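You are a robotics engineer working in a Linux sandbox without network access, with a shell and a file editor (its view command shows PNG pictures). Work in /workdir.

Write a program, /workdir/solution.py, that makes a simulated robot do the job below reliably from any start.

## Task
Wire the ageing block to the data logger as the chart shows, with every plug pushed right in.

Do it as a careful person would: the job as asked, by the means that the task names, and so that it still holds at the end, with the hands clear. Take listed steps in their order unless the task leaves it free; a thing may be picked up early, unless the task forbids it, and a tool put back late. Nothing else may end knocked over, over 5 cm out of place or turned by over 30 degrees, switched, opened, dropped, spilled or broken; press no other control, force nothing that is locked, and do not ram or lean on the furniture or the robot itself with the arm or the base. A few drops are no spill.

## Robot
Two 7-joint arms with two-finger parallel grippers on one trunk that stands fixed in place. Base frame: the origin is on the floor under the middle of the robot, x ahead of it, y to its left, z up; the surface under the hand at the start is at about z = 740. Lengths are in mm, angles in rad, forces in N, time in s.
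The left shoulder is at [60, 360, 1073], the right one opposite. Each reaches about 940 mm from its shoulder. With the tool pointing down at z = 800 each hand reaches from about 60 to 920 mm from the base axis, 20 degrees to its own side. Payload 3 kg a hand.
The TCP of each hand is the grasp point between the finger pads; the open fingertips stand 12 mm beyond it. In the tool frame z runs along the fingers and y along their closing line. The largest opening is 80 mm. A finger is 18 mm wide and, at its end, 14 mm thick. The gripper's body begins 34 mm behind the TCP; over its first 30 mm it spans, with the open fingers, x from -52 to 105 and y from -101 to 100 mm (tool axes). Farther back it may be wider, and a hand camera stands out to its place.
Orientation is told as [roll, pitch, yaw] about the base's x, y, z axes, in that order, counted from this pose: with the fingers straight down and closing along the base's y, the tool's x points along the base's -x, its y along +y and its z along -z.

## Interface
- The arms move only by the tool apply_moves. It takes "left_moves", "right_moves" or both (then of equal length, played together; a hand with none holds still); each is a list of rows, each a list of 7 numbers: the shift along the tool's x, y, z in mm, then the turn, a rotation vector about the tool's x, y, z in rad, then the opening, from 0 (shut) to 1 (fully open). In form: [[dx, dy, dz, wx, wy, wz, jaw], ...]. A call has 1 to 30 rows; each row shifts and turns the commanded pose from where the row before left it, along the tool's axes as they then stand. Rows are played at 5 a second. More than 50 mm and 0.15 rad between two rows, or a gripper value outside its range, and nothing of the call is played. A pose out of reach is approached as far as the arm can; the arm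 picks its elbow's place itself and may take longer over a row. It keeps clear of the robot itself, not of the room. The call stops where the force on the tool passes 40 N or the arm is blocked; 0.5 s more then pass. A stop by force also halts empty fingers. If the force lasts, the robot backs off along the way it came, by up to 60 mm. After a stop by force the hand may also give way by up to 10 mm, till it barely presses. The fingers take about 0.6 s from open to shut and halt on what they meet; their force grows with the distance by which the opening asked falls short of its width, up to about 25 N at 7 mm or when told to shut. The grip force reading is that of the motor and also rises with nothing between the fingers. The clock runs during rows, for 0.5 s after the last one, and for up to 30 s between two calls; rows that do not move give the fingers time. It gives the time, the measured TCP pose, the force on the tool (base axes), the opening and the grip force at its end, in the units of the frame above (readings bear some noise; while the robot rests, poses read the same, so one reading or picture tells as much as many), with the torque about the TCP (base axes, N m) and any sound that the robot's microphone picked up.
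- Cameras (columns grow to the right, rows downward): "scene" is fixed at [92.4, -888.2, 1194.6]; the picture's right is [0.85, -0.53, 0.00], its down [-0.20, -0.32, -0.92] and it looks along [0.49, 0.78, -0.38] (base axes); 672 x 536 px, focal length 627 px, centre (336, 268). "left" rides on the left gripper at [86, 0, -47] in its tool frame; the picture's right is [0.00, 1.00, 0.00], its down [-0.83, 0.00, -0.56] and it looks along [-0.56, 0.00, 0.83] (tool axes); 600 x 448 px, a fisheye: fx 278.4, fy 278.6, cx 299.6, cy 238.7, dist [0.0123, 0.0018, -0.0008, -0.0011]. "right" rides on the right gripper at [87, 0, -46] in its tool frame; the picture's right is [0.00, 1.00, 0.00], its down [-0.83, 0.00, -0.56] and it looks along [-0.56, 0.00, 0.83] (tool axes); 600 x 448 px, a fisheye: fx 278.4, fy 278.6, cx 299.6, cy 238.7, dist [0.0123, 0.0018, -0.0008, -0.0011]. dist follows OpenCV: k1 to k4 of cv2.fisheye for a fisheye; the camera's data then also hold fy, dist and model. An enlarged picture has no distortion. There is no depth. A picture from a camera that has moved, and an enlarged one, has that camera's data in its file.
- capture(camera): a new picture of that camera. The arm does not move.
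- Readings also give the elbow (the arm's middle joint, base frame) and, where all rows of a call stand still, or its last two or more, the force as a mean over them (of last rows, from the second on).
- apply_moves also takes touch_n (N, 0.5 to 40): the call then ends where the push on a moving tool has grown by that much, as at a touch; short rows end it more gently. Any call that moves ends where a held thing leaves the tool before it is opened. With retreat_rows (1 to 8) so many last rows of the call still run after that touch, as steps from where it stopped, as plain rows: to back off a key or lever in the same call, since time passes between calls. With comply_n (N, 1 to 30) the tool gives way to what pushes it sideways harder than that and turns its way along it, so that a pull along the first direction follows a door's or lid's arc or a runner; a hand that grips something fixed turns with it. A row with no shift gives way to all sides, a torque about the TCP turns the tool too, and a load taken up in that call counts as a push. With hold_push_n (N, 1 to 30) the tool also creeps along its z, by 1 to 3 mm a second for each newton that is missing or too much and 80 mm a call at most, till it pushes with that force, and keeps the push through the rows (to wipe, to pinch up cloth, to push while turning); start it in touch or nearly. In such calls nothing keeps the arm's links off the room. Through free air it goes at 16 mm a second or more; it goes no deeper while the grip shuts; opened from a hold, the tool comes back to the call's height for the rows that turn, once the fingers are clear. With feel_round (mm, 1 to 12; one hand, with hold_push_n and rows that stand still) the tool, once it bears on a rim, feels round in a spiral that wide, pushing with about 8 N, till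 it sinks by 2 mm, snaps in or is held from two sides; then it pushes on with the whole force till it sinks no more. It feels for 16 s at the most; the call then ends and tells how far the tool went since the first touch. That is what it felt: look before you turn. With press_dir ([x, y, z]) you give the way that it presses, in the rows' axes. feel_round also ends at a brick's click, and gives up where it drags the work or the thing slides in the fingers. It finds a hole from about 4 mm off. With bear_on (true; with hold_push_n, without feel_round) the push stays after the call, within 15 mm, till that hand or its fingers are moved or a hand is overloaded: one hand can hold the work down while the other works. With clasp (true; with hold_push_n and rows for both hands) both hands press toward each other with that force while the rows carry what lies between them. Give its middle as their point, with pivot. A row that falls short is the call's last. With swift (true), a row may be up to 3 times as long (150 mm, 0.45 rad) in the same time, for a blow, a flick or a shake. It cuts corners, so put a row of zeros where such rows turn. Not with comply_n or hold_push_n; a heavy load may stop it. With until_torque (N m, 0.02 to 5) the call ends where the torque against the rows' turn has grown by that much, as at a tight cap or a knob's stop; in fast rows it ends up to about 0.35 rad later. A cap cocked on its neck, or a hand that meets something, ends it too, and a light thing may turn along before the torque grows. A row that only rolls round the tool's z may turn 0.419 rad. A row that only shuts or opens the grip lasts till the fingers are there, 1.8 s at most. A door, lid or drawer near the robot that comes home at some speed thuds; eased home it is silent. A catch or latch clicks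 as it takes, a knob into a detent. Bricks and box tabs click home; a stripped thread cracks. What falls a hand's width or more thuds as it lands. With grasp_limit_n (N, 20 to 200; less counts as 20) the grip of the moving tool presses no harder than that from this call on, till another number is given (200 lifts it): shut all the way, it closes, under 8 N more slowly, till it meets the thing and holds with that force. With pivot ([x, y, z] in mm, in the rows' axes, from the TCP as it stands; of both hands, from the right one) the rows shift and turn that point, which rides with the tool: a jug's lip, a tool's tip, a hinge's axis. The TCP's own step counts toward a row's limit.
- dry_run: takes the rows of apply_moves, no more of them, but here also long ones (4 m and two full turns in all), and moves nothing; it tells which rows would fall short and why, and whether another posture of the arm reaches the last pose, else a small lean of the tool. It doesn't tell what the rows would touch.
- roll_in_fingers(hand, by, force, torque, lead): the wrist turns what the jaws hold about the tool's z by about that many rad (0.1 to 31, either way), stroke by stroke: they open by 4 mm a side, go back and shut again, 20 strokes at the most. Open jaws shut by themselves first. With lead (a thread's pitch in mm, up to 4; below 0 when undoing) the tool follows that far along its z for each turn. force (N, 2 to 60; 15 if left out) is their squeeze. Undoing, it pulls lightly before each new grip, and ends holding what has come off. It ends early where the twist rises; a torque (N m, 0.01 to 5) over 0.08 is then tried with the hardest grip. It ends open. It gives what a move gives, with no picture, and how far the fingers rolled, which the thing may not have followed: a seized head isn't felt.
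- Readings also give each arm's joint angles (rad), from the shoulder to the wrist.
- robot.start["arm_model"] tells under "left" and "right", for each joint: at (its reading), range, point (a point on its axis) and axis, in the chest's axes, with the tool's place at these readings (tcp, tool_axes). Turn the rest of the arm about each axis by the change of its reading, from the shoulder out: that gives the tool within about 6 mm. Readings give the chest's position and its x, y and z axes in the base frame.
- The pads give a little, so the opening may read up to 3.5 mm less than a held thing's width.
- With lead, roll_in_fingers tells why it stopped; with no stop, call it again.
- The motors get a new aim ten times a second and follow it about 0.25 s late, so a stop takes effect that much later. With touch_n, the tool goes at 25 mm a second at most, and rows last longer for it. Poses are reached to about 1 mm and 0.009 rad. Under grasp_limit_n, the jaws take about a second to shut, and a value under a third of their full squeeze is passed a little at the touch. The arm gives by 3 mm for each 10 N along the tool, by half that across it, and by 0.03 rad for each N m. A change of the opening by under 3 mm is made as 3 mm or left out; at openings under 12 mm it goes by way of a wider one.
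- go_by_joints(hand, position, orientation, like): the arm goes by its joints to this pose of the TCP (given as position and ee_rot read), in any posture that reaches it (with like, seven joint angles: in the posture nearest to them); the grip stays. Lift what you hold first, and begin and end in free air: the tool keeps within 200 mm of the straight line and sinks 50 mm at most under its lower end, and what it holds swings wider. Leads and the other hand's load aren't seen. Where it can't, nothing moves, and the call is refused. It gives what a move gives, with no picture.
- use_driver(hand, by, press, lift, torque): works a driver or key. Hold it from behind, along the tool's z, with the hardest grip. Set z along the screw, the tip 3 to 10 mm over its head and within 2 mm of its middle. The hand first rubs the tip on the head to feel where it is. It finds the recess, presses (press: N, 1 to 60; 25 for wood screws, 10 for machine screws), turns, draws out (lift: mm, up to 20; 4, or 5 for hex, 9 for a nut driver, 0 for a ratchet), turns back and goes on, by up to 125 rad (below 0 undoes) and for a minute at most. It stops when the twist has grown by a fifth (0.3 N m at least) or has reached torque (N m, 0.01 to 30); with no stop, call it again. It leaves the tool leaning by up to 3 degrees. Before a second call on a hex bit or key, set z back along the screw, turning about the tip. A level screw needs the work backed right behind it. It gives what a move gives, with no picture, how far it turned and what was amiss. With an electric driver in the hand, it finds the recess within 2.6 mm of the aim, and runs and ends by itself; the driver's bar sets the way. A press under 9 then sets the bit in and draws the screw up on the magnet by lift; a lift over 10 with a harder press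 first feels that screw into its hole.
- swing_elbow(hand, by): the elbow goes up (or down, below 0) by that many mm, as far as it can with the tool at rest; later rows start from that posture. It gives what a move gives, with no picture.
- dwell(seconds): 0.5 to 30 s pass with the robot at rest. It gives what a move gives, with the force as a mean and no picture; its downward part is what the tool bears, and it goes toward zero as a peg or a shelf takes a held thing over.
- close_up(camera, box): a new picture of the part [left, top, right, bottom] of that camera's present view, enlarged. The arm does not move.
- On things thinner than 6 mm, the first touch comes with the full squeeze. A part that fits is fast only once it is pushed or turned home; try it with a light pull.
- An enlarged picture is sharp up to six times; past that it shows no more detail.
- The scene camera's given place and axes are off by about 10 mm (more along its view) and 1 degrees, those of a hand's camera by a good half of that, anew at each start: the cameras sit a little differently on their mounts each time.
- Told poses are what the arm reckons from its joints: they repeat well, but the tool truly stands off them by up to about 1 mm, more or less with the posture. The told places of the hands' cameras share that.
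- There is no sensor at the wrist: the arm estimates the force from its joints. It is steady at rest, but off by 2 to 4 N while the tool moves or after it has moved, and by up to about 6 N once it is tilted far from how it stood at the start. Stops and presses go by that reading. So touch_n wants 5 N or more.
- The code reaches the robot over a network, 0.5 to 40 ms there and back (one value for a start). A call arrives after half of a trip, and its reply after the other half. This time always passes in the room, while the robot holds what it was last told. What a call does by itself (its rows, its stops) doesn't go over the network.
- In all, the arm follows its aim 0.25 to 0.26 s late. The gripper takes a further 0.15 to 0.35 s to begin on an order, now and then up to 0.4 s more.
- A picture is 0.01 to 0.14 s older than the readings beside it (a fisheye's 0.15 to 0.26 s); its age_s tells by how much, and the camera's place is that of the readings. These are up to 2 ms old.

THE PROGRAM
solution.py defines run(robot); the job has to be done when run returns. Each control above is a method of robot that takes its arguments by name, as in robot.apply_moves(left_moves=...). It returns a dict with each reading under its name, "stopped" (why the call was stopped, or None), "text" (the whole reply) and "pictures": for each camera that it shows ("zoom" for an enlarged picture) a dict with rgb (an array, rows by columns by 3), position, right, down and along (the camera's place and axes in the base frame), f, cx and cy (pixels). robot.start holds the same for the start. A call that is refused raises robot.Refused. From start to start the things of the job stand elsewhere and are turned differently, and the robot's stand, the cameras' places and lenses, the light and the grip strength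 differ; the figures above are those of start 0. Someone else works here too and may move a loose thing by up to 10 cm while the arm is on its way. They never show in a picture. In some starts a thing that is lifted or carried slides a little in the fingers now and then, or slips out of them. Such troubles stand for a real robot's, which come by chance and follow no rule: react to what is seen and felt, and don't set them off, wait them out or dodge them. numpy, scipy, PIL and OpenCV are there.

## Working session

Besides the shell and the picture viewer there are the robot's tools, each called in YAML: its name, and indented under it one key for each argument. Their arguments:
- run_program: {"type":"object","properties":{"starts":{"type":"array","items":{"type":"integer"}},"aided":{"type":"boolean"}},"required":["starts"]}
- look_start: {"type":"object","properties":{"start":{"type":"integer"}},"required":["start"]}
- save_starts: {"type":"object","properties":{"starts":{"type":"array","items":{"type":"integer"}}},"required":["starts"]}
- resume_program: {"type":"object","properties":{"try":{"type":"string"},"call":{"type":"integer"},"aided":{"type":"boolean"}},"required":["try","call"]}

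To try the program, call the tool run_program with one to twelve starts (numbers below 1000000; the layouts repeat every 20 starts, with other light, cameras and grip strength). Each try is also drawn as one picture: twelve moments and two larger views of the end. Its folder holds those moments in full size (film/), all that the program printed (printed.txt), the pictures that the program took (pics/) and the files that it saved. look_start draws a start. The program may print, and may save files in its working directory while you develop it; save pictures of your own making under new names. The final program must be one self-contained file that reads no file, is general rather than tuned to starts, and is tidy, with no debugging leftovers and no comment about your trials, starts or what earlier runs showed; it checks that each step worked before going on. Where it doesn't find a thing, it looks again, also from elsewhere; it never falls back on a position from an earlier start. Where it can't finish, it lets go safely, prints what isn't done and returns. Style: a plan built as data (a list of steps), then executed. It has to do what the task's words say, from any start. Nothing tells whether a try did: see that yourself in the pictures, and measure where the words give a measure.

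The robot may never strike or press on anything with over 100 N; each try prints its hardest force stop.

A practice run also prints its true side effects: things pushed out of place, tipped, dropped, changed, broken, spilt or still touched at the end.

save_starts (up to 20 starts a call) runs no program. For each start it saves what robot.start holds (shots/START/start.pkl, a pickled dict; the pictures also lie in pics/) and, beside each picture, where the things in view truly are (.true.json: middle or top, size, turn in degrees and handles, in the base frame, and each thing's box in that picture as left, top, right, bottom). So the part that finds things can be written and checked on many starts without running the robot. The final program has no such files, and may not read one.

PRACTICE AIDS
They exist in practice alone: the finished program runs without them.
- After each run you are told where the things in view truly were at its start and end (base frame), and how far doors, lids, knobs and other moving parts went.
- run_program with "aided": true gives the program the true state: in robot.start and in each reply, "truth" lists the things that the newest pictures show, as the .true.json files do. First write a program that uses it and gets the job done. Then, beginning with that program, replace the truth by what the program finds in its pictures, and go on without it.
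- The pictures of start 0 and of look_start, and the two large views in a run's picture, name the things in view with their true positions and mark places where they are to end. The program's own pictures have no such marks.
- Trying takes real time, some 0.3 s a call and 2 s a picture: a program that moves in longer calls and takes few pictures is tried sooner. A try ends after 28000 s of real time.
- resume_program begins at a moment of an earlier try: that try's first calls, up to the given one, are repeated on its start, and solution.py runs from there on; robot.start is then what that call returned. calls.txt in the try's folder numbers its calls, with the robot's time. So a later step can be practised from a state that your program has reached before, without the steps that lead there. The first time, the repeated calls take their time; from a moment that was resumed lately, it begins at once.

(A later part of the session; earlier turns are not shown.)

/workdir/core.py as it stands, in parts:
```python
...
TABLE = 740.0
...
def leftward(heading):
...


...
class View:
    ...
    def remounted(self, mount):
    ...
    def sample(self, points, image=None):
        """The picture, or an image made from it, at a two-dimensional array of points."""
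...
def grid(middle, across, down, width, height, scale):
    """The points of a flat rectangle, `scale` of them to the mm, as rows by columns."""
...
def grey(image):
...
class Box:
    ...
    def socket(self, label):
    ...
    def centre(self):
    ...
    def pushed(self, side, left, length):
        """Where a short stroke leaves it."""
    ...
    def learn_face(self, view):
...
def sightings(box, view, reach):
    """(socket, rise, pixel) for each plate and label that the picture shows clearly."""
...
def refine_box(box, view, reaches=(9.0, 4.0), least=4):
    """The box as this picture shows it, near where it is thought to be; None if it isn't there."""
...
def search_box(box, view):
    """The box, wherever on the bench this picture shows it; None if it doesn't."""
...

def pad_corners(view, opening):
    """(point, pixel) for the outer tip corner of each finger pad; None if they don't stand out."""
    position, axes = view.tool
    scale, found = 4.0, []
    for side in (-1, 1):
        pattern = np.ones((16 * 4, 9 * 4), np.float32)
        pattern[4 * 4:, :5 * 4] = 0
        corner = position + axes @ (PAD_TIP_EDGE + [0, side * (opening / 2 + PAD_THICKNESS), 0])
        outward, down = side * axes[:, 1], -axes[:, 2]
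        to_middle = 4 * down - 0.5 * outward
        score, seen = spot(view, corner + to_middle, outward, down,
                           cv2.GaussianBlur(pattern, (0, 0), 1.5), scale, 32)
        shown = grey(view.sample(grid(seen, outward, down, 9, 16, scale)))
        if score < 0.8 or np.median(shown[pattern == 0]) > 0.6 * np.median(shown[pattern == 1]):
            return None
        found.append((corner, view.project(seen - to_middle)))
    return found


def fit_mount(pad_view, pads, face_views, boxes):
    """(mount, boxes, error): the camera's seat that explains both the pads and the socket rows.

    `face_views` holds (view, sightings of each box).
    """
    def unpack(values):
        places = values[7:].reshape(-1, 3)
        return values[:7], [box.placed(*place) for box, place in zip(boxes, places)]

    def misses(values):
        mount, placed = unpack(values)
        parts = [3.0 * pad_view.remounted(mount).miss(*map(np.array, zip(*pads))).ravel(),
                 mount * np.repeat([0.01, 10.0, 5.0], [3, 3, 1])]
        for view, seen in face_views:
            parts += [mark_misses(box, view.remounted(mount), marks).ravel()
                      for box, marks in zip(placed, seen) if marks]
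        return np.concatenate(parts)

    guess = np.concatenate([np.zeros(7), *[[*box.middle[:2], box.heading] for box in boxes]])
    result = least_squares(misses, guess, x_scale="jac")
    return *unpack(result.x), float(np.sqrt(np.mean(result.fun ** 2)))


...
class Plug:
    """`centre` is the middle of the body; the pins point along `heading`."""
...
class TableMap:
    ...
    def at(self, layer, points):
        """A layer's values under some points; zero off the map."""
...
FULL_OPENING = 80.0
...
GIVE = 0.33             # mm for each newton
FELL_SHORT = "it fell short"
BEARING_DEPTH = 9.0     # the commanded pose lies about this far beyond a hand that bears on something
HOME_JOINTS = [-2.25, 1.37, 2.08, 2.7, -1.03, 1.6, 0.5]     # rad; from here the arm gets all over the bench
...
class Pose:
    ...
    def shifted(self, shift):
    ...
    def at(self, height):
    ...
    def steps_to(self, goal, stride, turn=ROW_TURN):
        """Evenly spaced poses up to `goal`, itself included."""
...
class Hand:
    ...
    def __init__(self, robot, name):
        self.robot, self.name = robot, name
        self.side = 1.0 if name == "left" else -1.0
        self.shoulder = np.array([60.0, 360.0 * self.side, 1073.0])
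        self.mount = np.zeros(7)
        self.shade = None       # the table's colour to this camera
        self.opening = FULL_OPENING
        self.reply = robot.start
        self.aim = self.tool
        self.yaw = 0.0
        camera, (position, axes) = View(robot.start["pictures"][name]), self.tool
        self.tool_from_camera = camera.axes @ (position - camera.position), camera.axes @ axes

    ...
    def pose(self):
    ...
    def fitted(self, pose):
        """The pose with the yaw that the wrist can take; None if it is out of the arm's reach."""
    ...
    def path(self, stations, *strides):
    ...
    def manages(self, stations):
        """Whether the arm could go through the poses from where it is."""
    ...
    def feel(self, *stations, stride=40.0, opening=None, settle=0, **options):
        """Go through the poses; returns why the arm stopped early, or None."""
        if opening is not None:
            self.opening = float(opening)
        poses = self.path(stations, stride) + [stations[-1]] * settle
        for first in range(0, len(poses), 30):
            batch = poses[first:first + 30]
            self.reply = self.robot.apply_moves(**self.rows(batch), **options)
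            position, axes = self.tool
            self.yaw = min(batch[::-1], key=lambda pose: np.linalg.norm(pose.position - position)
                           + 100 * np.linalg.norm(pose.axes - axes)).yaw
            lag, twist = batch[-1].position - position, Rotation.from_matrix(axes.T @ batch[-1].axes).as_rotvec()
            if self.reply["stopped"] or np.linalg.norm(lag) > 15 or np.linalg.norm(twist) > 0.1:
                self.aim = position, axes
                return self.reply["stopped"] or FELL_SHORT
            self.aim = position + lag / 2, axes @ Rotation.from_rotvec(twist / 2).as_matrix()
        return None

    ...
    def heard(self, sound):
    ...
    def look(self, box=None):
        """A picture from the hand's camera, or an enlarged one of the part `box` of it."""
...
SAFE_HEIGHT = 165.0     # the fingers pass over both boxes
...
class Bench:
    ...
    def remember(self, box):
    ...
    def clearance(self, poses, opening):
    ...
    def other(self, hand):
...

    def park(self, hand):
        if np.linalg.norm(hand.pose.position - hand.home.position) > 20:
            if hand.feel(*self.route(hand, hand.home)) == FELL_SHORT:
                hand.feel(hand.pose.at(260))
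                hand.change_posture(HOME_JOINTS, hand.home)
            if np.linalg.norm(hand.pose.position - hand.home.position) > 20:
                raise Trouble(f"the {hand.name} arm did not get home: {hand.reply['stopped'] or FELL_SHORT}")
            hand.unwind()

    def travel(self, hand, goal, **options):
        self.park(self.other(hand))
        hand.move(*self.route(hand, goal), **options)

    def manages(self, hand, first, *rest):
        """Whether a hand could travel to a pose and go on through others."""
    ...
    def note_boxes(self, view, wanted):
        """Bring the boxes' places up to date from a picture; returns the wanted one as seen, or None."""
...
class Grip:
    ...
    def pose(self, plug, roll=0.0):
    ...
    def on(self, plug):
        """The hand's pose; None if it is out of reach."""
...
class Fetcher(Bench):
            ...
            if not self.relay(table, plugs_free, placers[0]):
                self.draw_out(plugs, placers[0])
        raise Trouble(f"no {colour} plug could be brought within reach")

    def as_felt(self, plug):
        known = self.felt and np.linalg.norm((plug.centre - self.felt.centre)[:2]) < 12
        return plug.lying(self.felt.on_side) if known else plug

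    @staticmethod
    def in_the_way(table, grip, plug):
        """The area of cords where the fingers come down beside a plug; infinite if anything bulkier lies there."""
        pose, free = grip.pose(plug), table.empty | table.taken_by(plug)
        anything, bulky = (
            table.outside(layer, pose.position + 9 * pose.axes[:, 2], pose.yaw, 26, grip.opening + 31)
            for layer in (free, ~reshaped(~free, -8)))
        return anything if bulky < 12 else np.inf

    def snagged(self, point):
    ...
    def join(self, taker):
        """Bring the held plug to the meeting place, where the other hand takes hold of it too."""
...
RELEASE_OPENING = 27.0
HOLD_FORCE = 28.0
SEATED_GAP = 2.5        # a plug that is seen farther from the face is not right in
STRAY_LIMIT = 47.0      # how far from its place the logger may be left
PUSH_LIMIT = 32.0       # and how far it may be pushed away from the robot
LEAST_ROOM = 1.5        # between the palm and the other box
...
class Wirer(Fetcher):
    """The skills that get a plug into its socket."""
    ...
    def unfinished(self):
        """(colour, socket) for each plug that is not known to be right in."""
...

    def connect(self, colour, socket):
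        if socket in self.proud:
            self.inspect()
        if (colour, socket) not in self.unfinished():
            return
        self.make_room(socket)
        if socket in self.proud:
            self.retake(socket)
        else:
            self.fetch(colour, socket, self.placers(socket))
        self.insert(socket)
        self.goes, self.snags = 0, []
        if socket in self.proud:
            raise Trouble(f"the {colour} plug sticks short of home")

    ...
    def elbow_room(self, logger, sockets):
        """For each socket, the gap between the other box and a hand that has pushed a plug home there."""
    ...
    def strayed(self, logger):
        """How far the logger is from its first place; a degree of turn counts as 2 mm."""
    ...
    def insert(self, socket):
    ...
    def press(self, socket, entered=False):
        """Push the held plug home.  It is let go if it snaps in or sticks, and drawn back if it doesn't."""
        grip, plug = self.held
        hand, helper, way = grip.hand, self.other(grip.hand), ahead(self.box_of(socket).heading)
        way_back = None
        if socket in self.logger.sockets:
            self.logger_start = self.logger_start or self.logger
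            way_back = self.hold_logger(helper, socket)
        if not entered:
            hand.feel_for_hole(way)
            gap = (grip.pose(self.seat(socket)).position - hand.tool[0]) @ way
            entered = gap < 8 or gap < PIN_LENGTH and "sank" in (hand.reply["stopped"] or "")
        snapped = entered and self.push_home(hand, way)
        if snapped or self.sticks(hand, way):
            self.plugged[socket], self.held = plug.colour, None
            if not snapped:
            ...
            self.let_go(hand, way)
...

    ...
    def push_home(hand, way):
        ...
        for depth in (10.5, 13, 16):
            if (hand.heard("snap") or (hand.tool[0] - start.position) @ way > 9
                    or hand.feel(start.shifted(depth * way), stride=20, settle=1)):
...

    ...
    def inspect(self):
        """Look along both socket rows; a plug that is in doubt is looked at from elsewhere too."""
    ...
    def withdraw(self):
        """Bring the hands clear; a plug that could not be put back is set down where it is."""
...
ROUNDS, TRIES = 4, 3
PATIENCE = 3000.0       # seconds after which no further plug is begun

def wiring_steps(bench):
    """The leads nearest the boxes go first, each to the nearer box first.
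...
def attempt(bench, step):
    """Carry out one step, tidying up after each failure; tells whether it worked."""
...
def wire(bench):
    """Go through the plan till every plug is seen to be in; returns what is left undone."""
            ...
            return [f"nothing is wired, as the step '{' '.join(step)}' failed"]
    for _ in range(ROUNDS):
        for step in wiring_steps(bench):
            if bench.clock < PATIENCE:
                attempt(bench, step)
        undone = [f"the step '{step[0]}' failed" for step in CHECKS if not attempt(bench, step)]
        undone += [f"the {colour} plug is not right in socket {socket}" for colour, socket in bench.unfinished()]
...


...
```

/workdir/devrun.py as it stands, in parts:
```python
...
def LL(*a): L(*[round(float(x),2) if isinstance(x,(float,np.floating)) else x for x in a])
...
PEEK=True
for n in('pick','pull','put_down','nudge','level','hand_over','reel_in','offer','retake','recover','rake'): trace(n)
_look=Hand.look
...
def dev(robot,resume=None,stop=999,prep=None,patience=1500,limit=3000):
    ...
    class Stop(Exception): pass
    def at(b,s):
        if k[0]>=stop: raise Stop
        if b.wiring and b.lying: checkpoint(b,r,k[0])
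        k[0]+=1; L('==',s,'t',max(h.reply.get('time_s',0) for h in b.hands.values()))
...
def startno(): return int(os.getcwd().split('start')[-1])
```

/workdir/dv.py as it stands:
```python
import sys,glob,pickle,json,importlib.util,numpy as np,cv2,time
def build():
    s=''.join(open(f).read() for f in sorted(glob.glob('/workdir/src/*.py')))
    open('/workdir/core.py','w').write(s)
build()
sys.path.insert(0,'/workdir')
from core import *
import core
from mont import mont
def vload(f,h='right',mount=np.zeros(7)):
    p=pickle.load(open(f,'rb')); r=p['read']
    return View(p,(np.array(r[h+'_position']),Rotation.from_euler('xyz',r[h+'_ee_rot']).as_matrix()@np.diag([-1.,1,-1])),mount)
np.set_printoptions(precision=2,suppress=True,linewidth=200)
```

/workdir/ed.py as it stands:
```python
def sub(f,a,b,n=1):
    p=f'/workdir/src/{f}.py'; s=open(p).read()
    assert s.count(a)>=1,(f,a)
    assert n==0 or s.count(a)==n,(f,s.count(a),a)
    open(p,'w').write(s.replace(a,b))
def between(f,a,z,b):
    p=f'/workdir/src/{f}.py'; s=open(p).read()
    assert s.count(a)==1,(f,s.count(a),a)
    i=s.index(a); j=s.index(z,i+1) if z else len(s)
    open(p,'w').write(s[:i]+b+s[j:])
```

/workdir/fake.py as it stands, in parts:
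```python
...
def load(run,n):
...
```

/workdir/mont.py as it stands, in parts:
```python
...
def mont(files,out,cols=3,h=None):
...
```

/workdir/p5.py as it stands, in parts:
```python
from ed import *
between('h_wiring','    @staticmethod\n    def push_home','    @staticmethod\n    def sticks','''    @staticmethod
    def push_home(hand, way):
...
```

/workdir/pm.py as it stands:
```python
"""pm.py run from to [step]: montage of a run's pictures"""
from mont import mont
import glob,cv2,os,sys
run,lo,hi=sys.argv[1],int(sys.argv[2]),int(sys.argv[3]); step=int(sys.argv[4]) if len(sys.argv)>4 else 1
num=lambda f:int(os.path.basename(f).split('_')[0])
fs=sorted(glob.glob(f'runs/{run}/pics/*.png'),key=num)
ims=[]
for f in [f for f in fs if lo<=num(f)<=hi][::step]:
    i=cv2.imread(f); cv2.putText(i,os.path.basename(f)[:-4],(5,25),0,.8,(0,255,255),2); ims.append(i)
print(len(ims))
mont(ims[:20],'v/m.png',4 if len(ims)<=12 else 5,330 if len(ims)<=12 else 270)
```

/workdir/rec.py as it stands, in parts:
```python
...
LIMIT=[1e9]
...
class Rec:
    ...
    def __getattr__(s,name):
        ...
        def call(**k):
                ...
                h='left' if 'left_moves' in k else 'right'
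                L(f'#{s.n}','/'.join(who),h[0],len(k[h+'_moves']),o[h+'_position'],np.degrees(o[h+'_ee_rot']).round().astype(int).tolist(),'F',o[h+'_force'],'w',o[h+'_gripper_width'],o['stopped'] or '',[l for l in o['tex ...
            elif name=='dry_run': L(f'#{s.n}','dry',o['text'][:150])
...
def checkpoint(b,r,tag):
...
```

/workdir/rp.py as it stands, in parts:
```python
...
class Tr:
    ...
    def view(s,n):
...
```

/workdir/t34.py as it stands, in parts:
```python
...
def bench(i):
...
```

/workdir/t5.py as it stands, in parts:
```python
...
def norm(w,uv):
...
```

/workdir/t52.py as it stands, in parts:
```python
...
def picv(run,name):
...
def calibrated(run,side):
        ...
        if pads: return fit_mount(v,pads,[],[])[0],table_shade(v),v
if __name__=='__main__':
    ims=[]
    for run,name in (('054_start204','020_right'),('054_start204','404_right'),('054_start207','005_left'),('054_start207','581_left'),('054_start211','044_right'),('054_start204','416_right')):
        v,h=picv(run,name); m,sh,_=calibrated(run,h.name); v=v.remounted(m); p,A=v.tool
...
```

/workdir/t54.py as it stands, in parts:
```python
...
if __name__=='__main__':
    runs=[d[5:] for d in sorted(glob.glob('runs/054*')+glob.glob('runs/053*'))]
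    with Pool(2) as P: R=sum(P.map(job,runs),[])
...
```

View /workdir/v/m.png

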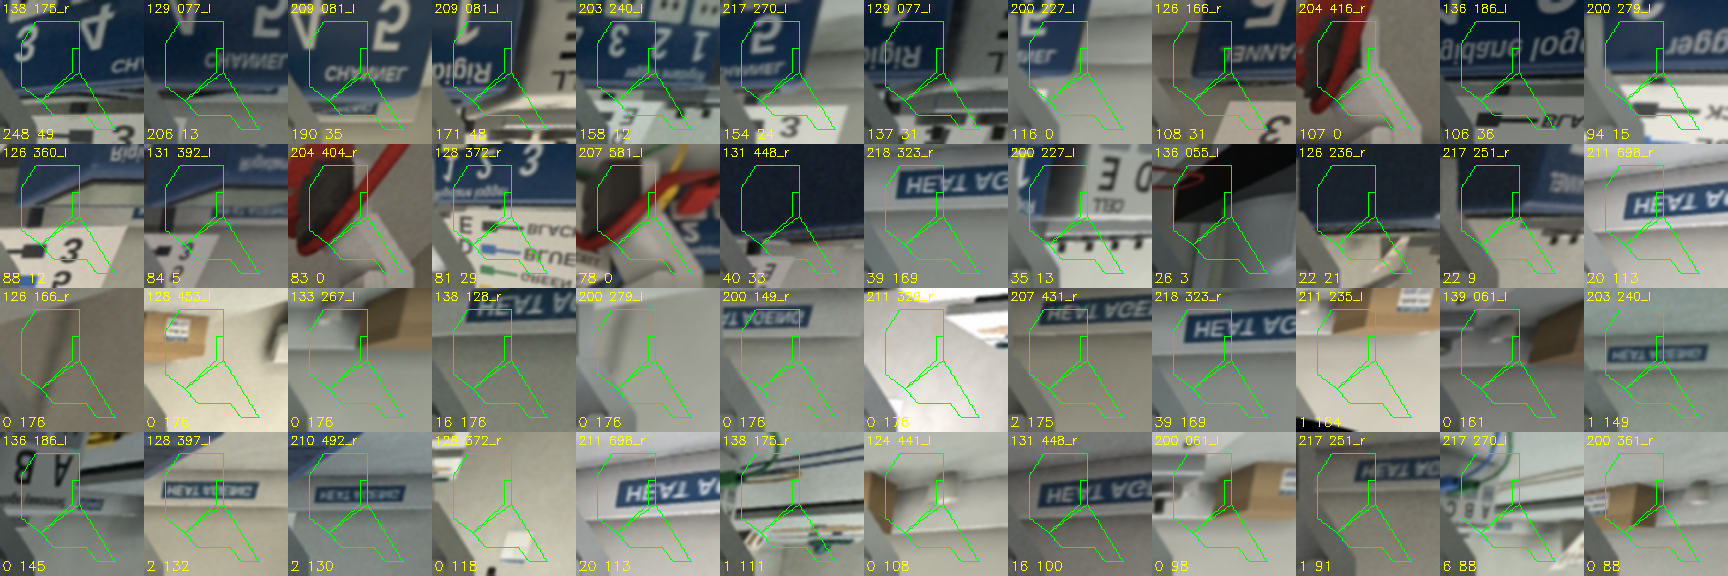

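```bash
cd /workdir && cat > t55.py <<'E'
from rp import *
from t52 import picv,calibrated
from multiprocessing import Pool
NECK=[(10,9),(12,9),(12,-5),(22,-21),(17,-21),(14,-17),(5,-17),(1,-12.5),(10,-4.5)]
PAD=[(0,9),(10,9),(10,-4),(1,-12),(-4,-9),(-4,3)]
def mask(poly):
    m=np.zeros((40*3,40*3),np.uint8); cv2.fillPoly(m,[np.int32([((y+10)*3,(15-z)*3) for y,z in poly])],1); return m>0
N,Pm=mask(NECK),mask(PAD)
def stats(v,sh,width=80):
    p,A=v.tool; out=[]
    for side in(-1,1):
        im=cv2.blur(v.sample(grid(p+A@[9,side*(width/2+10),-5],side*A[:,1],-A[:,2],40,40,3)),(3,3))/sh
        lv=grey(im); tint=np.linalg.norm(im-lv[...,None],axis=-1)/(lv+.15)
        pad=np.median(lv[Pm]); 
        out.append((((tint>.3)&(N|Pm)).sum()/9,((lv<1.2*pad)&N).sum()/9,np.median(lv[N])/pad,im*sh))
    return out
def job(run):
    res=[]; T=Tr(run); w={}
    for n,(name,k,o) in T.R.items():
        for s in('left','right'):
            if s+'_gripper_width' in o: w[s]=o[s+'_gripper_width']
        if name=='capture' and n>40 and w[k['camera']]>79:
            v,h=T.view(n); res+=[(run,str(n),i,*x) for i,x in enumerate(stats(v,h.shade,w[k['camera']]))]
    return res
if __name__=='__main__':
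    runs=[d[5:] for d in sorted(glob.glob('runs/045*')+glob.glob('runs/04[678]*')+glob.glob('runs/053*'))]
    with Pool(2) as P: R=sum(P.map(job,runs),[])
    for run,name in (('054_start204','404_right'),('054_start207','581_left'),('054_start204','416_right')):
        v,h=picv(run,name); m,sh,_=calibrated(run,h.name); v=v.remounted(m); R.append((run,name,0,*stats(v,sh)[0]))
        v.rgb[...,0]=np.minimum(v.rgb[...,0],v.rgb[...,1]*1.1); R.append((run,'blk',0,*stats(v,sh)[0]))
    print(len(R)); ims=[]
    for key in(3,4):
        for r in sorted(R,key=lambda r:-r[key])[:24]:
            im=cv2.resize(np.uint8(r[6])[...,::-1],None,fx=1.2,fy=1.2)
            cv2.putText(im,r[0][1:3]+'/'+r[0][-3:]+' '+r[1][:5],(2,12),0,.4,(0,255,255)); cv2.putText(im,'%.0f %.0f %.1f'%r[3:6],(2,138),0,.45,(0,255,255)); ims.append(im)
        print(np.percentile([r[key] for r in R],[50,90,99,99.5]))
    print(np.percentile([r[5] for r in R],[0,1,50]))
    mont(ims,'v/m.png',12)
E
time python t55.py
```

```text
1508
[0. 0. 0. 0.]
[0. 0. 0. 0.]
[2.5 2.8 3.3]
real	0m3.171s
user	0m4.175s
sys	0m1.176s
```

View /workdir/v/m.png

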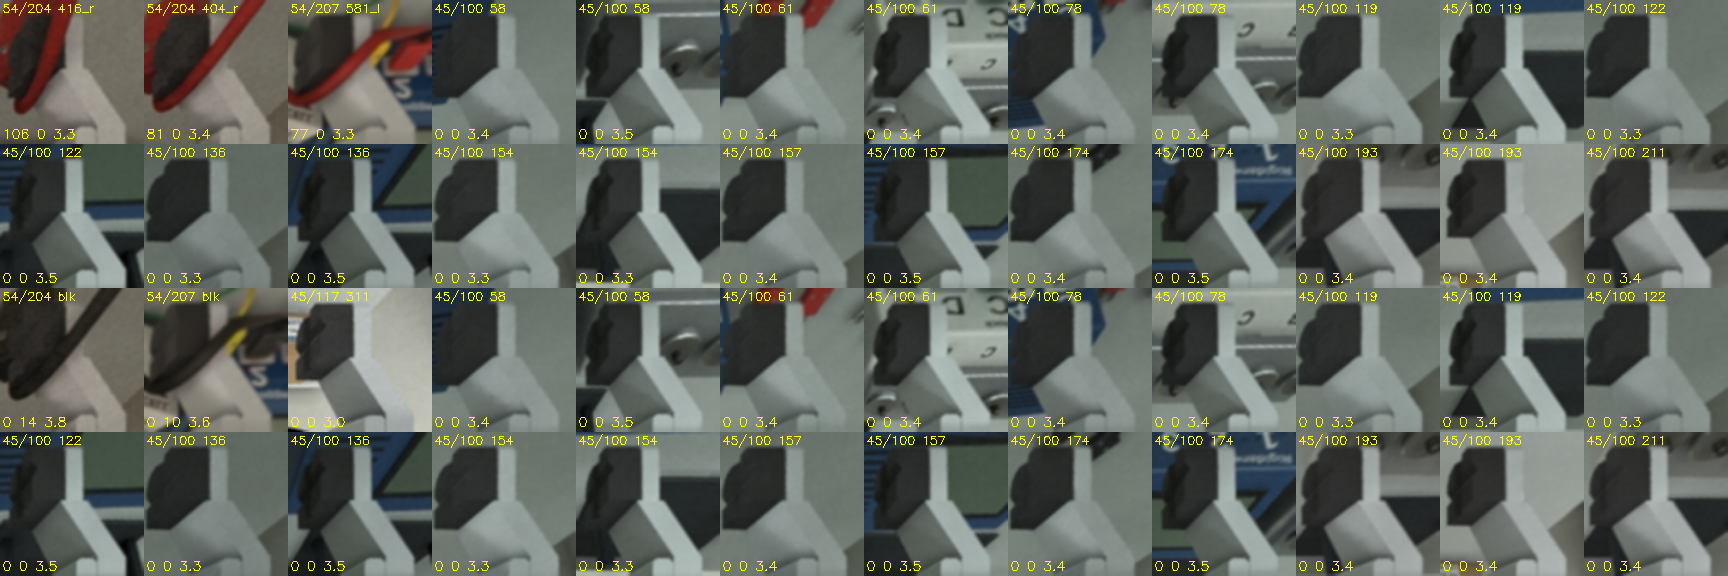

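```bash
cd /workdir && python - <<'E'
from ed import *
sub('b_boxes','''def fit_mount(pad_view''','''def hooked_finger(view, shade, opening):
    """The side, -1 or 1 along the tool's y, on which a cord hangs in front of the finger; 0 if none does."""
    position, axes = view.tool
    pad, neck = (cv2.fillPoly(np.zeros((120, 120), np.uint8), [np.int32(np.multiply(outline, [3, -3]) + [30, 45])], 1)
                 for outline in (PAD_OUTLINE, NECK_OUTLINE))
    for side in (-1, 1):
        points = grid(position + axes @ [9, side * (opening / 2 + 10), -5], side * axes[:, 1], -axes[:, 2], 40, 40, 3)
        shades = cv2.blur(view.sample(points), (3, 3)) / shade
        level = grey(shades)
        coloured = np.linalg.norm(shades - level[..., None], axis=-1) > 0.3 * (level + 0.15)
        dark = level < 1.3 * np.median(level[pad > 0])
        if np.count_nonzero(coloured & (pad | neck) | dark & neck) > 45:
            return side
    return 0


def fit_mount(pad_view''')
sub('b_boxes','''def pad_corners(view''','''# An open finger as the camera sees it: (outward from the pad's face, along the finger).
PAD_OUTLINE = [(0, 9), (10, 9), (10, -4), (1, -12), (-4, -9), (-4, 3)]
NECK_OUTLINE = [(10, 9), (12, 9), (12, -5), (22, -21), (17, -21), (14, -17), (5, -17), (1, -12.5), (10, -4.5)]


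def pad_corners(view''')
sub('e_hand','''        self.opening = FULL_OPENING
        self.reply''','''        self.opening = FULL_OPENING
        self.dipped = False     # it has been down among the cords since its fingers were last seen to be free
        self.popped = False     # a plug was heard to come out while it moved
        self.reply''')
sub('e_hand','''            position, axes = self.tool
            self.yaw = min(''','''            self.dipped |= any(pose.position[2] < TABLE + CORD_HEIGHT for pose in batch)
            self.popped |= self.heard("pop")
            position, axes = self.tool
            self.yaw = min(''')
sub('e_hand','''FELL_SHORT = "it fell short"
''','''CORD_HEIGHT = 70.0      # cords arch up to about here
FELL_SHORT = "it fell short"
''')
sub('f_bench','''    def park(self, hand):
''','''    def tip(self, hand, roll):
        """Roll a hand over while it rises, so that whatever hangs on its upper finger slides off."""
        here = hand.pose
        for share, back, rise in product((1.0, 0.8, 0.6), (0, 50, 100), (40, 80)):
            over = replace(here.shifted(np.sign(roll) * 30 * leftward(here.yaw) + [-back, 0, rise]), roll=share * roll)
            if (hand.fitted(over) and self.clearance(here.steps_to(over, 20), FULL_OPENING) > 5
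                    and hand.manages([over])):
                hand.feel(over, stride=10, touch_n=14)
                hand.feel(replace(hand.pose, roll=0.0))
                return

    def untangle(self, hand):
        """A raised cord can come to rest on the slope above a pad; see that none does before the hand goes on."""
        if hand.dipped:
            hand.feel(hand.pose.at(max(SAFE_HEIGHT, hand.pose.position[2] - TABLE)), opening=FULL_OPENING, settle=3)
            for roll in (60, 75, 75):
                side = hooked_finger(hand.look(), hand.shade, hand.width)
                if not side:
                    break
                print(f"a cord hangs on a finger of the {hand.name} hand")
                self.tip(hand, side * roll)
            hand.dipped = False

    def park(self, hand):
        self.untangle(hand)
''')
sub('f_bench','''    def travel(self, hand, goal, **options):
        self.park(self.other(hand))
''','''    def travel(self, hand, goal, **options):
        self.park(self.other(hand))
        self.untangle(hand)
''')
E
python -c "import dv" && python lint.py
cat > t56.py <<'E'
import glob,os,sys
for run,pics in (('054_start204',(390,404,407)),('054_start207',(567,581,591))):
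    caps=[l.split() for l in open(f'runs/{run}/calls.txt') if 'capture' in l or 'close_up' in l]
    fs=sorted(int(os.path.basename(f)[:-4].split('_')[0]) for f in glob.glob(f'runs/{run}/pics/*.png'))[3:]
    print(len(caps),len(fs)); c=[int(caps[fs.index(p)][0]) for p in pics]; print(c)
    print([' '.join(l.split()[i] for i in (0,1,3)) for l in open(f'runs/{run}/calls.txt') if c[0]<=int(l.split()[0])<=c[2]])
E
python t56.py
```

```text
unknown attrs set()
long []
386 386
[343, 357, 360]
['343 660.5 capture', '344 662.5 dry_run', '345 664.9 apply_moves', '346 666.6 apply_moves', '347 668.1 apply_moves', '348 670.0 apply_moves', '349 673.9 apply_moves', '350 674.8 apply_moves', '351 676.5 apply_moves', '352 678.4 apply_moves', '353 679.5 apply_moves', '354 680.8 apply_moves', '355 680.8 dry_run', '356 683.5 apply_moves', '357 683.5 capture', '358 685.5 dry_run', '359 687.7 apply_moves', '360 687.7 capture']
458 458
[514, 527, 537]
['514 929.1 capture', '515 930.7 apply_moves', '516 932.6 apply_moves', '517 934.6 apply_moves', '518 935.9 apply_moves', '519 939.3 apply_moves', '520 941.0 apply_moves', '521 942.8 apply_moves', '522 944.7 apply_moves', '523 945.8 apply_moves', '524 947.7 apply_moves', '525 947.7 dry_run', '526 950.1 apply_moves', '527 950.1 capture', '528 950.6 dry_run', '529 952.9 apply_moves', '530 953.7 apply_moves', '531 954.7 apply_moves', '532 955.5 apply_moves', '533 956.5 apply_moves', '534 957.4 apply_moves', '535 957.5 dry_run', '536 959.8 apply_moves', '537 959.9 capture']
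```

```bash
cd /workdir && cat > t57.py <<'E'
from t52 import *
import t34
from t34 import bench
for run,i,pics,plugged in (('054_start204',4,('384_right',),dict(C='green',D='blue',**{'4':'green','5':'blue'})),('054_start207',7,('550_left','557_right'),dict(A='red',B='yellow',C='green',E='black',**{'1':'yellow','2':'red','3':'black','4':'green','5':'blue'}))):
    b=bench(i)
    for n,h in b.hands.items(): h.mount,h.shade,_=calibrated(run,n)
    for p in pics:
        v,h=picv(run,p); v=v.remounted(b.hands[h.name].mount)
        box=search_box(b.logger,v) if 'right' in p else None
        if box: b.remember(box); print(box.centre,box.heading)
    b.plugged=plugged
    pickle.dump(dict(block=b.block,logger=b.logger,chart=b.chart,plugged=plugged,cams={n:(h.mount,h.shade) for n,h in b.hands.items()}),open(f'/workdir/hook_{run[-3:]}.pkl','wb'))
E
python t57.py
cat > x2.py <<'E'
from devrun import *
def go(robot,name):
    r=Rec(robot); real=robot.start; r.start=pickle.load(open('/workdir/shots/0/start.pkl','rb'))
    b=Wirer(r); S=pickle.load(open(f'/workdir/hook_{startno()}.pkl','rb'))
    for k in('block','logger','chart','plugged'): setattr(b,k,S[k])
    o=r.dwell(seconds=0.5)
    for n,h in b.hands.items():
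        h.reply=o; h.aim=h.tool; h.mount,h.shade=S['cams'][n]; h.yaw=h.fitted(h.pose).yaw if h.fitted(h.pose) else 0
    h=b.hands[name]; LL(h.pose.position,h.pose.angles); h.dipped=True
    f=h.feel
    def feel(*a,**k):
        o=f(*a,**k); r.close_up(camera='scene',box=[120,120,520,440]); return o
    h.feel=feel
    b.untangle(h); h.look()
    return b,r
E
cat > solution.py <<'E'
import sys; sys.path.insert(0,'/workdir')
from x2 import *
def run(robot): go(robot,'right' if startno()==204 else 'left')
E
```

```text
(no output)
```

resume_program:
  try: "054_start204"
  call: 354

```text
start 204: the program ran to its end; ended at 688 s after 11 calls; force stops 2, the hardest at 40 N; side effects: none; picture: runs/055_start204/film.png
truly, at the start (base frame, mm): red lead middle [654.0, -289.0, 742.0]; red plug middle [798.0, -296.0, 746.0], turned -110.0 degrees; red plug middle [781.0, -343.0, 746.0], turned -110.0 degrees; yellow lead middle [601.0, 388.0, 742.0]; yellow plug middle [731.0, 442.0, 746.0], turned -78.0 degrees; yellow plug middle [742.0, 393.0, 746.0], turned -78.0 degrees; green lead middle [567.0, -2.0, 742.0]; green plug middle [555.0, -146.0, 746.0], turned 155.0 degrees; green plug middle [510.0, -125.0, 746.0], turned 155.0 degrees; blue lead middle [457.0, 242.0, 742.0]; blue plug middle [576.0, 318.0, 746.0], turned -67.0 degrees; blue plug middle [595.0, 272.0, 746.0], turned -67.0 degrees; black lead middle [523.0, -399.0, 742.0]; black plug middle [663.0, -413.0, 746.0], turned -106.0 degrees; black plug middle [650.0, -461.0, 746.0], turned -106.0 degrees; ageing block middle [657.0, 105.0, 800.0], turned -80.0 degrees
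truly, at the end (base frame, mm): red lead middle [684.0, -438.0, 748.0]; red plug middle [762.0, -277.0, 746.0], turned -49.0 degrees; red plug middle [763.0, -429.0, 752.0], turned -142.0 degrees; yellow lead middle [601.0, 388.0, 742.0]; yellow plug middle [731.0, 442.0, 746.0], turned -78.0 degrees; yellow plug middle [742.0, 393.0, 746.0], turned -78.0 degrees; green lead middle [478.0, -58.0, 760.0]; green plug middle [585.0, 91.0, 785.0], turned -80.0 degrees; green plug middle [607.0, -175.0, 785.0], turned -89.0 degrees; blue lead middle [515.0, -92.0, 770.0]; blue plug middle [592.0, 52.0, 785.0], turned -80.0 degrees; blue plug middle [608.0, -215.0, 785.0], turned -89.0 degrees; black lead middle [523.0, -399.0, 742.0]; black plug middle [663.0, -413.0, 746.0], turned -106.0 degrees; black plug middle [650.0, -461.0, 746.0], turned -106.0 degrees; data logger middle [679.0, -133.0, 790.0], turned -89.0 degrees
```

```bash
cd /workdir && cat runs/055_start204/log.txt && python pm.py 055_start204 0 9999
```

```text
#1  dwell 
[ 697.  -404.   836.7] [51.5  0.2  0.3]
#2 untangle r 5 [697.2, -403.4, 905.0] [0, 0, 52] F [-1.2, 1.7, -1.6] w 79.8  
#3 untangle close_up scene
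#4 untangle capture right
!! a cord hangs on a finger of the right hand
#5 dry every row is in reach
#6 untangle/tip r 8 [720.4, -422.3, 945.3] [-60, 0, 52] F [-2.2, -0.9, -3.6] w 79.8  ['heard: thud']
#7 untangle/tip close_up scene
#8 untangle/tip r 8 [720.7, -421.1, 945.1] [0, 0, 52] F [-0.6, 1.5, -0.9] w 79.8  
#9 untangle/tip close_up scene
#10 untangle capture right
#11  capture right
6
```

View /workdir/v/m.png

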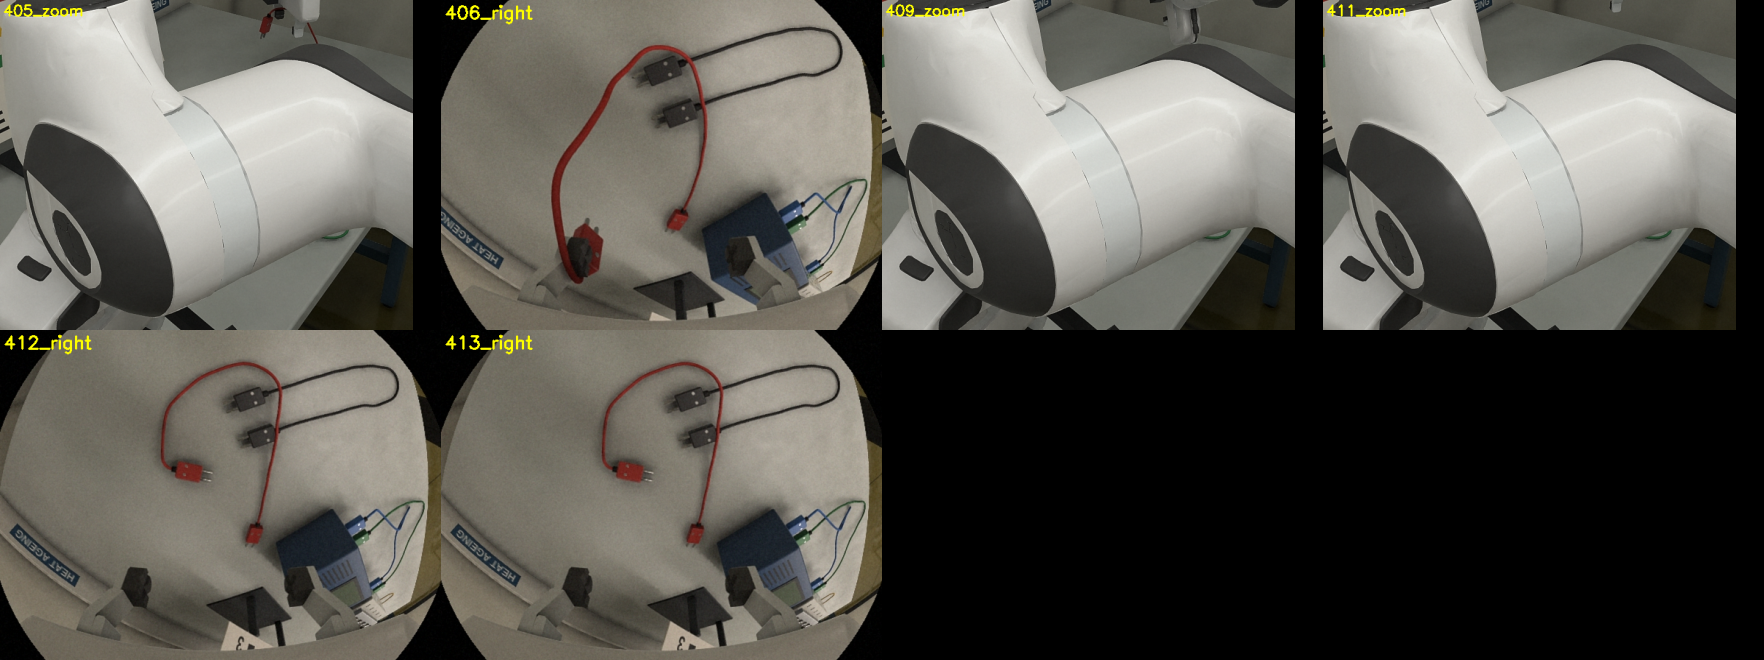

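```bash
cd /workdir && cat > t58.py <<'E'
from t52 import *
from t34 import bench
def state(run,i):
    b=bench(i)
    views={}
    for n,h in b.hands.items():
        m,h.shade,pv=calibrated(run,n)
        fs=[os.path.basename(f)[:-4] for f in sorted(glob.glob(f'runs/{run}/pics/0[0-3]?_{n}.png'))[1:] if int(os.path.basename(f)[:3])<34][-4:]
        V=[picv(run,f)[0] for f in fs]; pads=pad_corners(pv,80.1); h.mount=m
        boxes=[search_box(replace(x,face=None),V[0].remounted(m)) for x in b.boxes]
        for reach in(12.,4.):
            V=[v.remounted(h.mount) for v in V]
            h.mount,boxes,err=fit_mount(pv,pads,[(v,[sightings(x,v,reach) for x in boxes]) for v in V],boxes)
        for x,v in zip(boxes,V[-2:]):
            v=v.remounted(h.mount); x=refine_box(x,v,least=5); x.learn_face(v); b.remember(x)
    b.logger_start=b.logger
    return b
if __name__=='__main__':
    run='054_start211'; b=state(run,11); print(b.logger.centre,b.logger.heading)
    for f in sorted(glob.glob(f'runs/{run}/pics/*t.png')):
        name=os.path.basename(f)[:-4]
        if not 40<int(name[:3])<795: continue
        v,h=picv(run,name); v=v.remounted(b.hands[h.name].mount); p,A=v.tool
        if not(120<p[2]-740<160 and abs((p-b.logger.middle)[1])<130 and A[0,2]>.25): continue
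        x=refine_box(b.logger,v) or search_box(b.logger,v)
        if x: b.remember(x); print(name,p,x.centre[:2],'%.1f'%x.heading,'%.0f'%b.strayed(x),len(sightings(x,v,3)),b.elbow_room(x,'12'))
E
python t58.py
```

```text
[ 829.  -142.2  785. ] -1.6962351040589019
106_right [ 684.  -176.8  888.5] [ 829.3 -142.1] -1.8 0 8 [-17.9 -12.5]
115_right [ 654.1 -136.4  891.1] [ 829.4 -142.6] -1.7 1 9 [-18.  -11.9]
123_right [ 654.7 -139.   892.1] [ 831.  -168.6] 2.2 27 9 [-16.  20.]
136_right [ 685.5 -134.3  888.3] [ 831.1 -168.5] 2.1 26 9 [-16.9  19.7]
246_right [ 654.9 -174.9  890.4] [ 831.6 -168.6] 1.8 27 8 [-17.   19.4]
253_right [ 657.2 -175.1  892.1] [ 835.6 -196.6] 5.7 55 8 [13.5 53.3]
383_right [ 661.2 -212.9  891.8] [ 835.2 -196.5] 5.5 55 8 [13.1 52.8]
418_right [ 684.6 -130.1  888.7] [ 836.  -196.3] 5.7 55 8 [13.3 53. ]
439_right [ 684.6 -131.3  888.4] [ 839.6 -196.4] 4.1 55 8 [10.7 50.5]
449_right [ 690.5 -128.5  888.1] [ 842.6 -196.2] 3.1 56 8 [ 8.6 48.5]
470_right [ 694.8 -123.4  887.9] [ 845.5 -196.3] 1.9 57 7 [ 7.  46.9]
487_right [ 670.7 -202.2  891.5] [ 845.3 -197.1] 1.8 57 8 [ 7.6 47.5]
502_right [ 697.4 -121.2  888.4] [ 845.9 -197.2] 1.9 58 8 [ 7.7 47.7]
523_right [ 699.1 -122.3  888.2] [ 849.7 -197.5] 0.6 59 7 [ 6. 46.]
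533_right [ 705.9 -119.2  888.4] [ 856.5 -197.1] -2.1 61 7 [ 1.2 41.2]
600_right [ 681.1 -190.6  892. ] [ 857.3 -196.5] -3.0 61 7 [-1.3 38.7]
665_right [ 708.2 -269.3  888. ] [ 856.7 -196.9] -3.0 61 5 [-1. 39.]
686_right [ 708.1 -268.5  887.9] [ 864.7 -197. ] -0.8 65 5 [ 3.3 43.3]
704_right [ 720.4 -194.9  888.4] [ 866.2 -196.7] -0.1 66 6 [ 4. 44.]
725_right [ 721.5 -196.1  887.6] [ 873.6 -196.1] -0.6 70 4 [ 2.5 42.5]
761_right [ 698.7 -194.5  891.9] [ 874.  -196.5] -0.7 71 5 [ 2.8 42.8]
767_right [ 697.9 -192.4  891.2] [ 876.  -170.2] -2.1 55 5 [-17.9  13.8]
769_right [ 700.  -162.8  891.4] [ 876.2 -169. ] -1.6 54 5 [-18.   13.7]
775_right [ 700.7 -161.4  890.9] [ 878.1 -147.4] -2.2 49 5 [-18.1  -9.2]
777_right [ 702.5 -139.4  891.5] [ 878.3 -147.9] -2.1 50 5 [-17.9  -8.4]
783_right [ 703.4 -140.8  891. ] [ 878.4 -147.2] -2.1 50 5 [-17.9  -9.3]
785_right [ 703.1 -140.2  891.8] [ 878.5 -147.7] -2.2 50 5 [-18.1  -9. ]
790_right [ 702.8 -140.8  889.2] [ 878.4 -147.3] -2.1 50 5 [-17.9  -9.1]
792_right [ 702.7 -141.   890.4] [ 878.2 -147.5] -2.0 50 5 [-17.9  -8.7]
```

```bash
cd /workdir && python - <<'E'
from ed import *
sub('h_wiring','''        snapped = entered and self.push_home(hand, way)
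''','''        snapped = entered and self.push_home(hand, way, PUSHES if way_back or self.may_give(socket) else PUSHES[:1])
''')
between('h_wiring','''    @staticmethod
    def push_home''','''            if (hand.heard("snap")''','''    def may_give(self, socket):
        """Whether the box may be pushed again; a logger that nobody holds slides away before a jammed plug."""
        if socket in self.block.sockets:
            return True
        logger = self.logger.pushed(0, (self.logger.socket(socket) - self.logger.middle)[1], 7)
        return (self.elbow_room(logger, [socket])[0] > LEAST_ROOM
                and logger.centre[0] - self.logger_start.centre[0] < PUSH_LIMIT / 2)

    @staticmethod
    def push_home(hand, way, depths):
        """Short pushes from where the pins have entered, till the plug snaps in or something else gives way."""
        start = hand.pose
        for depth in depths:
''')
sub('h_wiring','''HOLD_FORCE = 28.0
''','''HOLD_FORCE = 28.0
PUSHES = (10.5, 13.0, 16.0)     # from where the pins have entered; the arm's give takes up a part
''')
sub('h_wiring','''    def connect(self, colour, socket):
''','''    def heed_sounds(self):
        """A pull on a cord can draw a plug out; if one was heard, see which before more cords are laid over it."""
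        if any(hand.popped for hand in self.hands.values()):
            for hand in self.hands.values():
                hand.popped = False
            self.inspect()

    def connect(self, colour, socket):
''')
between('i_plan','''    for _ in range(ROUNDS):
''','''        undone = [f"the step''','''    plan = wiring_steps(bench)
    for _ in range(ROUNDS):
        failed = []
        while bench.clock < PATIENCE:
            step = next((step for step in plan if step[1:] in bench.unfinished() and step not in failed), None)
            if step is None:
                break
            if not attempt(bench, step):
                failed.append(step)
            attempt(bench, ("heed_sounds",))
''')
sub('i_plan','PATIENCE = 3000.0','PATIENCE = 2400.0')
sub('b_boxes','''    return *unpack(result.x), float(np.sqrt(np.mean(result.fun ** 2)))
''','''    return *unpack(result.x), float(np.sqrt(np.mean(result.fun ** 2)))
''')
E
python -c "import dv" && python lint.py && grep -h -o "heard: [a-z, ]*" runs/05[23]*/log.txt runs/045*/log.txt | sort | uniq -c; grep -n "pop" runs/053*/log.txt runs/045*/log.txt | cut -c1-200 | head -20
```

```text
unknown attrs set()
long []
    238 heard: snap
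      3 heard: thud
```

```bash
cd /workdir && cat > t59.py <<'E'
from t58 import *
run='054_start207'; b=state(run,7)
for p,box in (('557_right',b.logger),('554_left',b.block)):
    v,h=picv(run,p); v=v.remounted(b.hands[h.name].mount); x=b.note_boxes(v,box); print(x.centre,x.heading)
plugged=dict(A='red',B='yellow',C='green',E='black',**{'1':'yellow','2':'red','3':'black','4':'green','5':'blue'})
wiring=dict(red=('A','2'),yellow=('B','1'),green=('C','4'),blue=('D','5'),black=('E','3'))
pickle.dump(dict(block=b.block,logger=b.logger,logger_start=b.logger_start,chart=b.chart,plugged=plugged,wiring=wiring,lying={'blue':[Plug('blue',np.array([500,250,746.5]),0.)]},cams={n:(h.mount,h.shade) for n,h in b.hands.items()}),open('/workdir/hook_207.pkl','wb'))
E
python t59.py
python - <<'E'
s=open('/workdir/devrun.py').read()
s=s.replace("""    def at(b,s):
""","""    def at(b,s):
        if s[0]=='heed_sounds' and not any(h.popped for h in b.hands.values()): return True
""").replace("'recover','rake')","'recover','rake','tip')")
open('/workdir/devrun.py','w').write(s)
s=open('/workdir/sm2').read().replace("rake='k'","rake='k',tip='T'"); open('/workdir/sm2','w').write(s)
E
cat > x2.py <<'E'
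from devrun import *
def go(robot,name):
    r=Rec(robot); r.start=pickle.load(open('/workdir/shots/0/start.pkl','rb')); LIMIT[0]=600
    b=Wirer(r); S=pickle.load(open(f'/workdir/hook_{startno()}.pkl','rb'))
    for k in S:
        if k!='cams': setattr(b,k,S[k])
    o=r.dwell(seconds=0.5)
    for n,h in b.hands.items():
        h.reply=o; h.aim=h.tool; h.mount,h.shade=S['cams'][n]; h.yaw=h.fitted(h.pose).yaw if h.fitted(h.pose) else 0
    h=b.hands[name]; LL(h.pose.position,h.pose.angles); h.dipped=True
    f=h.feel
    def feel(*a,**k):
        o=f(*a,**k); r.close_up(camera='scene',box=[120,120,520,440]); return o
    h.feel=feel
    b.untangle(h); del h.feel
    if hooked_finger(h.look(),h.shade,h.width): return
    checkpoint(b,r,0); core.SURVEY=[]
    try: LL(wire(b)); b.withdraw()
    except Halt: pass
E
```

```text
[730.4 -92.7 784.8] -2.7731867671698405
[729.  152.9 784.4] -0.16724823371146838
```

resume_program:
  try: "054_start207"
  call: 524

```text
start 207: the program ran to its end; ended at 962 s after 22 calls; force stops 1, the hardest at 40 N; side effects: tc red is still touched; picture: runs/056_start207/film.png
truly, at the start (base frame, mm): red lead middle [594.0, -300.0, 742.0]; red plug middle [726.0, -249.0, 746.0], turned -79.0 degrees; red plug middle [735.0, -298.0, 746.0], turned -79.0 degrees; yellow lead middle [452.0, 292.0, 740.0]; yellow plug middle [590.0, 322.0, 746.0], turned -88.0 degrees; yellow plug middle [591.0, 272.0, 746.0], turned -88.0 degrees; green lead middle [612.0, 82.0, 742.0]; green plug middle [551.0, -46.0, 746.0], turned 145.0 degrees; green plug middle [510.0, -17.0, 746.0], turned 144.0 degrees; blue lead middle [666.0, 309.0, 748.0]; blue plug middle [797.0, 357.0, 746.0], turned -80.0 degrees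; blue plug middle [806.0, 307.0, 746.0], turned -80.0 degrees; black lead middle [728.0, -462.0, 742.0]; black plug middle [828.0, -361.0, 746.0], turned -55.0 degrees; black plug middle [857.0, -402.0, 746.0], turned -55.0 degrees; ageing block middle [729.0, 155.0, 800.0], turned -91.0 degrees
truly, at the end (base frame, mm): red lead middle [534.0, 77.0, 851.0]; red plug middle [595.0, 179.0, 787.0], turned -66.0 degrees; red plug middle [654.0, -48.0, 785.0], turned -97.0 degrees; yellow lead middle [518.0, 71.0, 765.0]; yellow plug middle [612.0, 143.0, 785.0], turned -66.0 degrees; yellow plug middle [657.0, -9.0, 785.0], turned -94.0 degrees; green lead middle [609.0, 27.0, 756.0]; green plug middle [652.0, -129.0, 785.0], turned -93.0 degrees; green plug middle [628.0, 107.0, 785.0], turned -67.0 degrees; blue lead middle [516.0, -42.0, 758.0]; blue plug middle [650.0, -169.0, 785.0], turned -93.0 degrees; blue plug middle [471.0, 121.0, 747.0], turned -49.0 degrees; black lead middle [531.0, -39.0, 781.0]; black plug middle [654.0, -89.0, 785.0], turned -93.0 degrees; black plug middle [659.0, 33.0, 785.0], turned -67.0 degrees; ageing block middle [695.0, 135.0, 800.0], turned -67.0 degrees
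```

```bash
cd /workdir && cat runs/056_start207/log.txt && python pm.py 056_start207 0 9999
```

```text
#1  dwell 
[474.6 175.  836.4] [ 0.3 27.8  0.1]
#2 untangle l 5 [474.4, 175.2, 902.7] [1, -28, 1] F [15.5, 0.0, -14.5] w 80.1  
#3 untangle close_up scene
#4 untangle capture left
!! a cord hangs on a finger of the left hand
  > tip left 
#5 dry every row is in reach
#6 untangle/tip l 8 [473.0, 163.2, 908.1] [-19, -26, 11] F [13.9, -3.5, -16.3] w 79.8 stopped in row 4 (left hand): the force on the tool changed by as much as was asked; the commanded pose now lies on the row's line, as far along as the tool got 
#7 untangle/tip close_up scene
#8 untangle/tip l 3 [472.6, 165.5, 910.4] [-1, -27, 2] F [6.7, -1.4, -5.5] w 80.1  
#9 untangle/tip close_up scene
#10 untangle capture left
!! a cord hangs on a finger of the left hand
  > tip left 
#11 dry every row is in reach
#12 untangle/tip l 10 [477.5, 163.4, 914.6] [-15, -26, 10] F [8.4, -0.9, -13.1] w 79.8 stopped in row 3 (left hand): the force on the tool changed by as much as was asked; the commanded pose now lies on the row's line, as far along as the tool got 
#13 untangle/tip close_up scene
#14 untangle/tip l 2 [477.8, 163.0, 915.5] [0, -27, 4] F [4.5, 0.7, -3.1] w 80.1  
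#15 untangle/tip close_up scene
#16 untangle capture left
!! a cord hangs on a finger of the left hand
  > tip left 
#17 dry every row is in reach
#18 untangle/tip l 10 [479.7, 158.1, 916.1] [-11, -26, 9] F [7.4, 2.0, -12.5] w 79.2 stopped in row 3 (left hand): the force on the tool changed by as much as was asked; the commanded pose now lies on the row's line, as far along as the tool got 
#19 untangle/tip close_up scene
#20 untangle/tip l 2 [479.6, 159.2, 917.7] [0, -27, 4] F [6.0, 0.5, -4.5] w 79.8  
#21 untangle/tip close_up scene
#22  capture left
11
```

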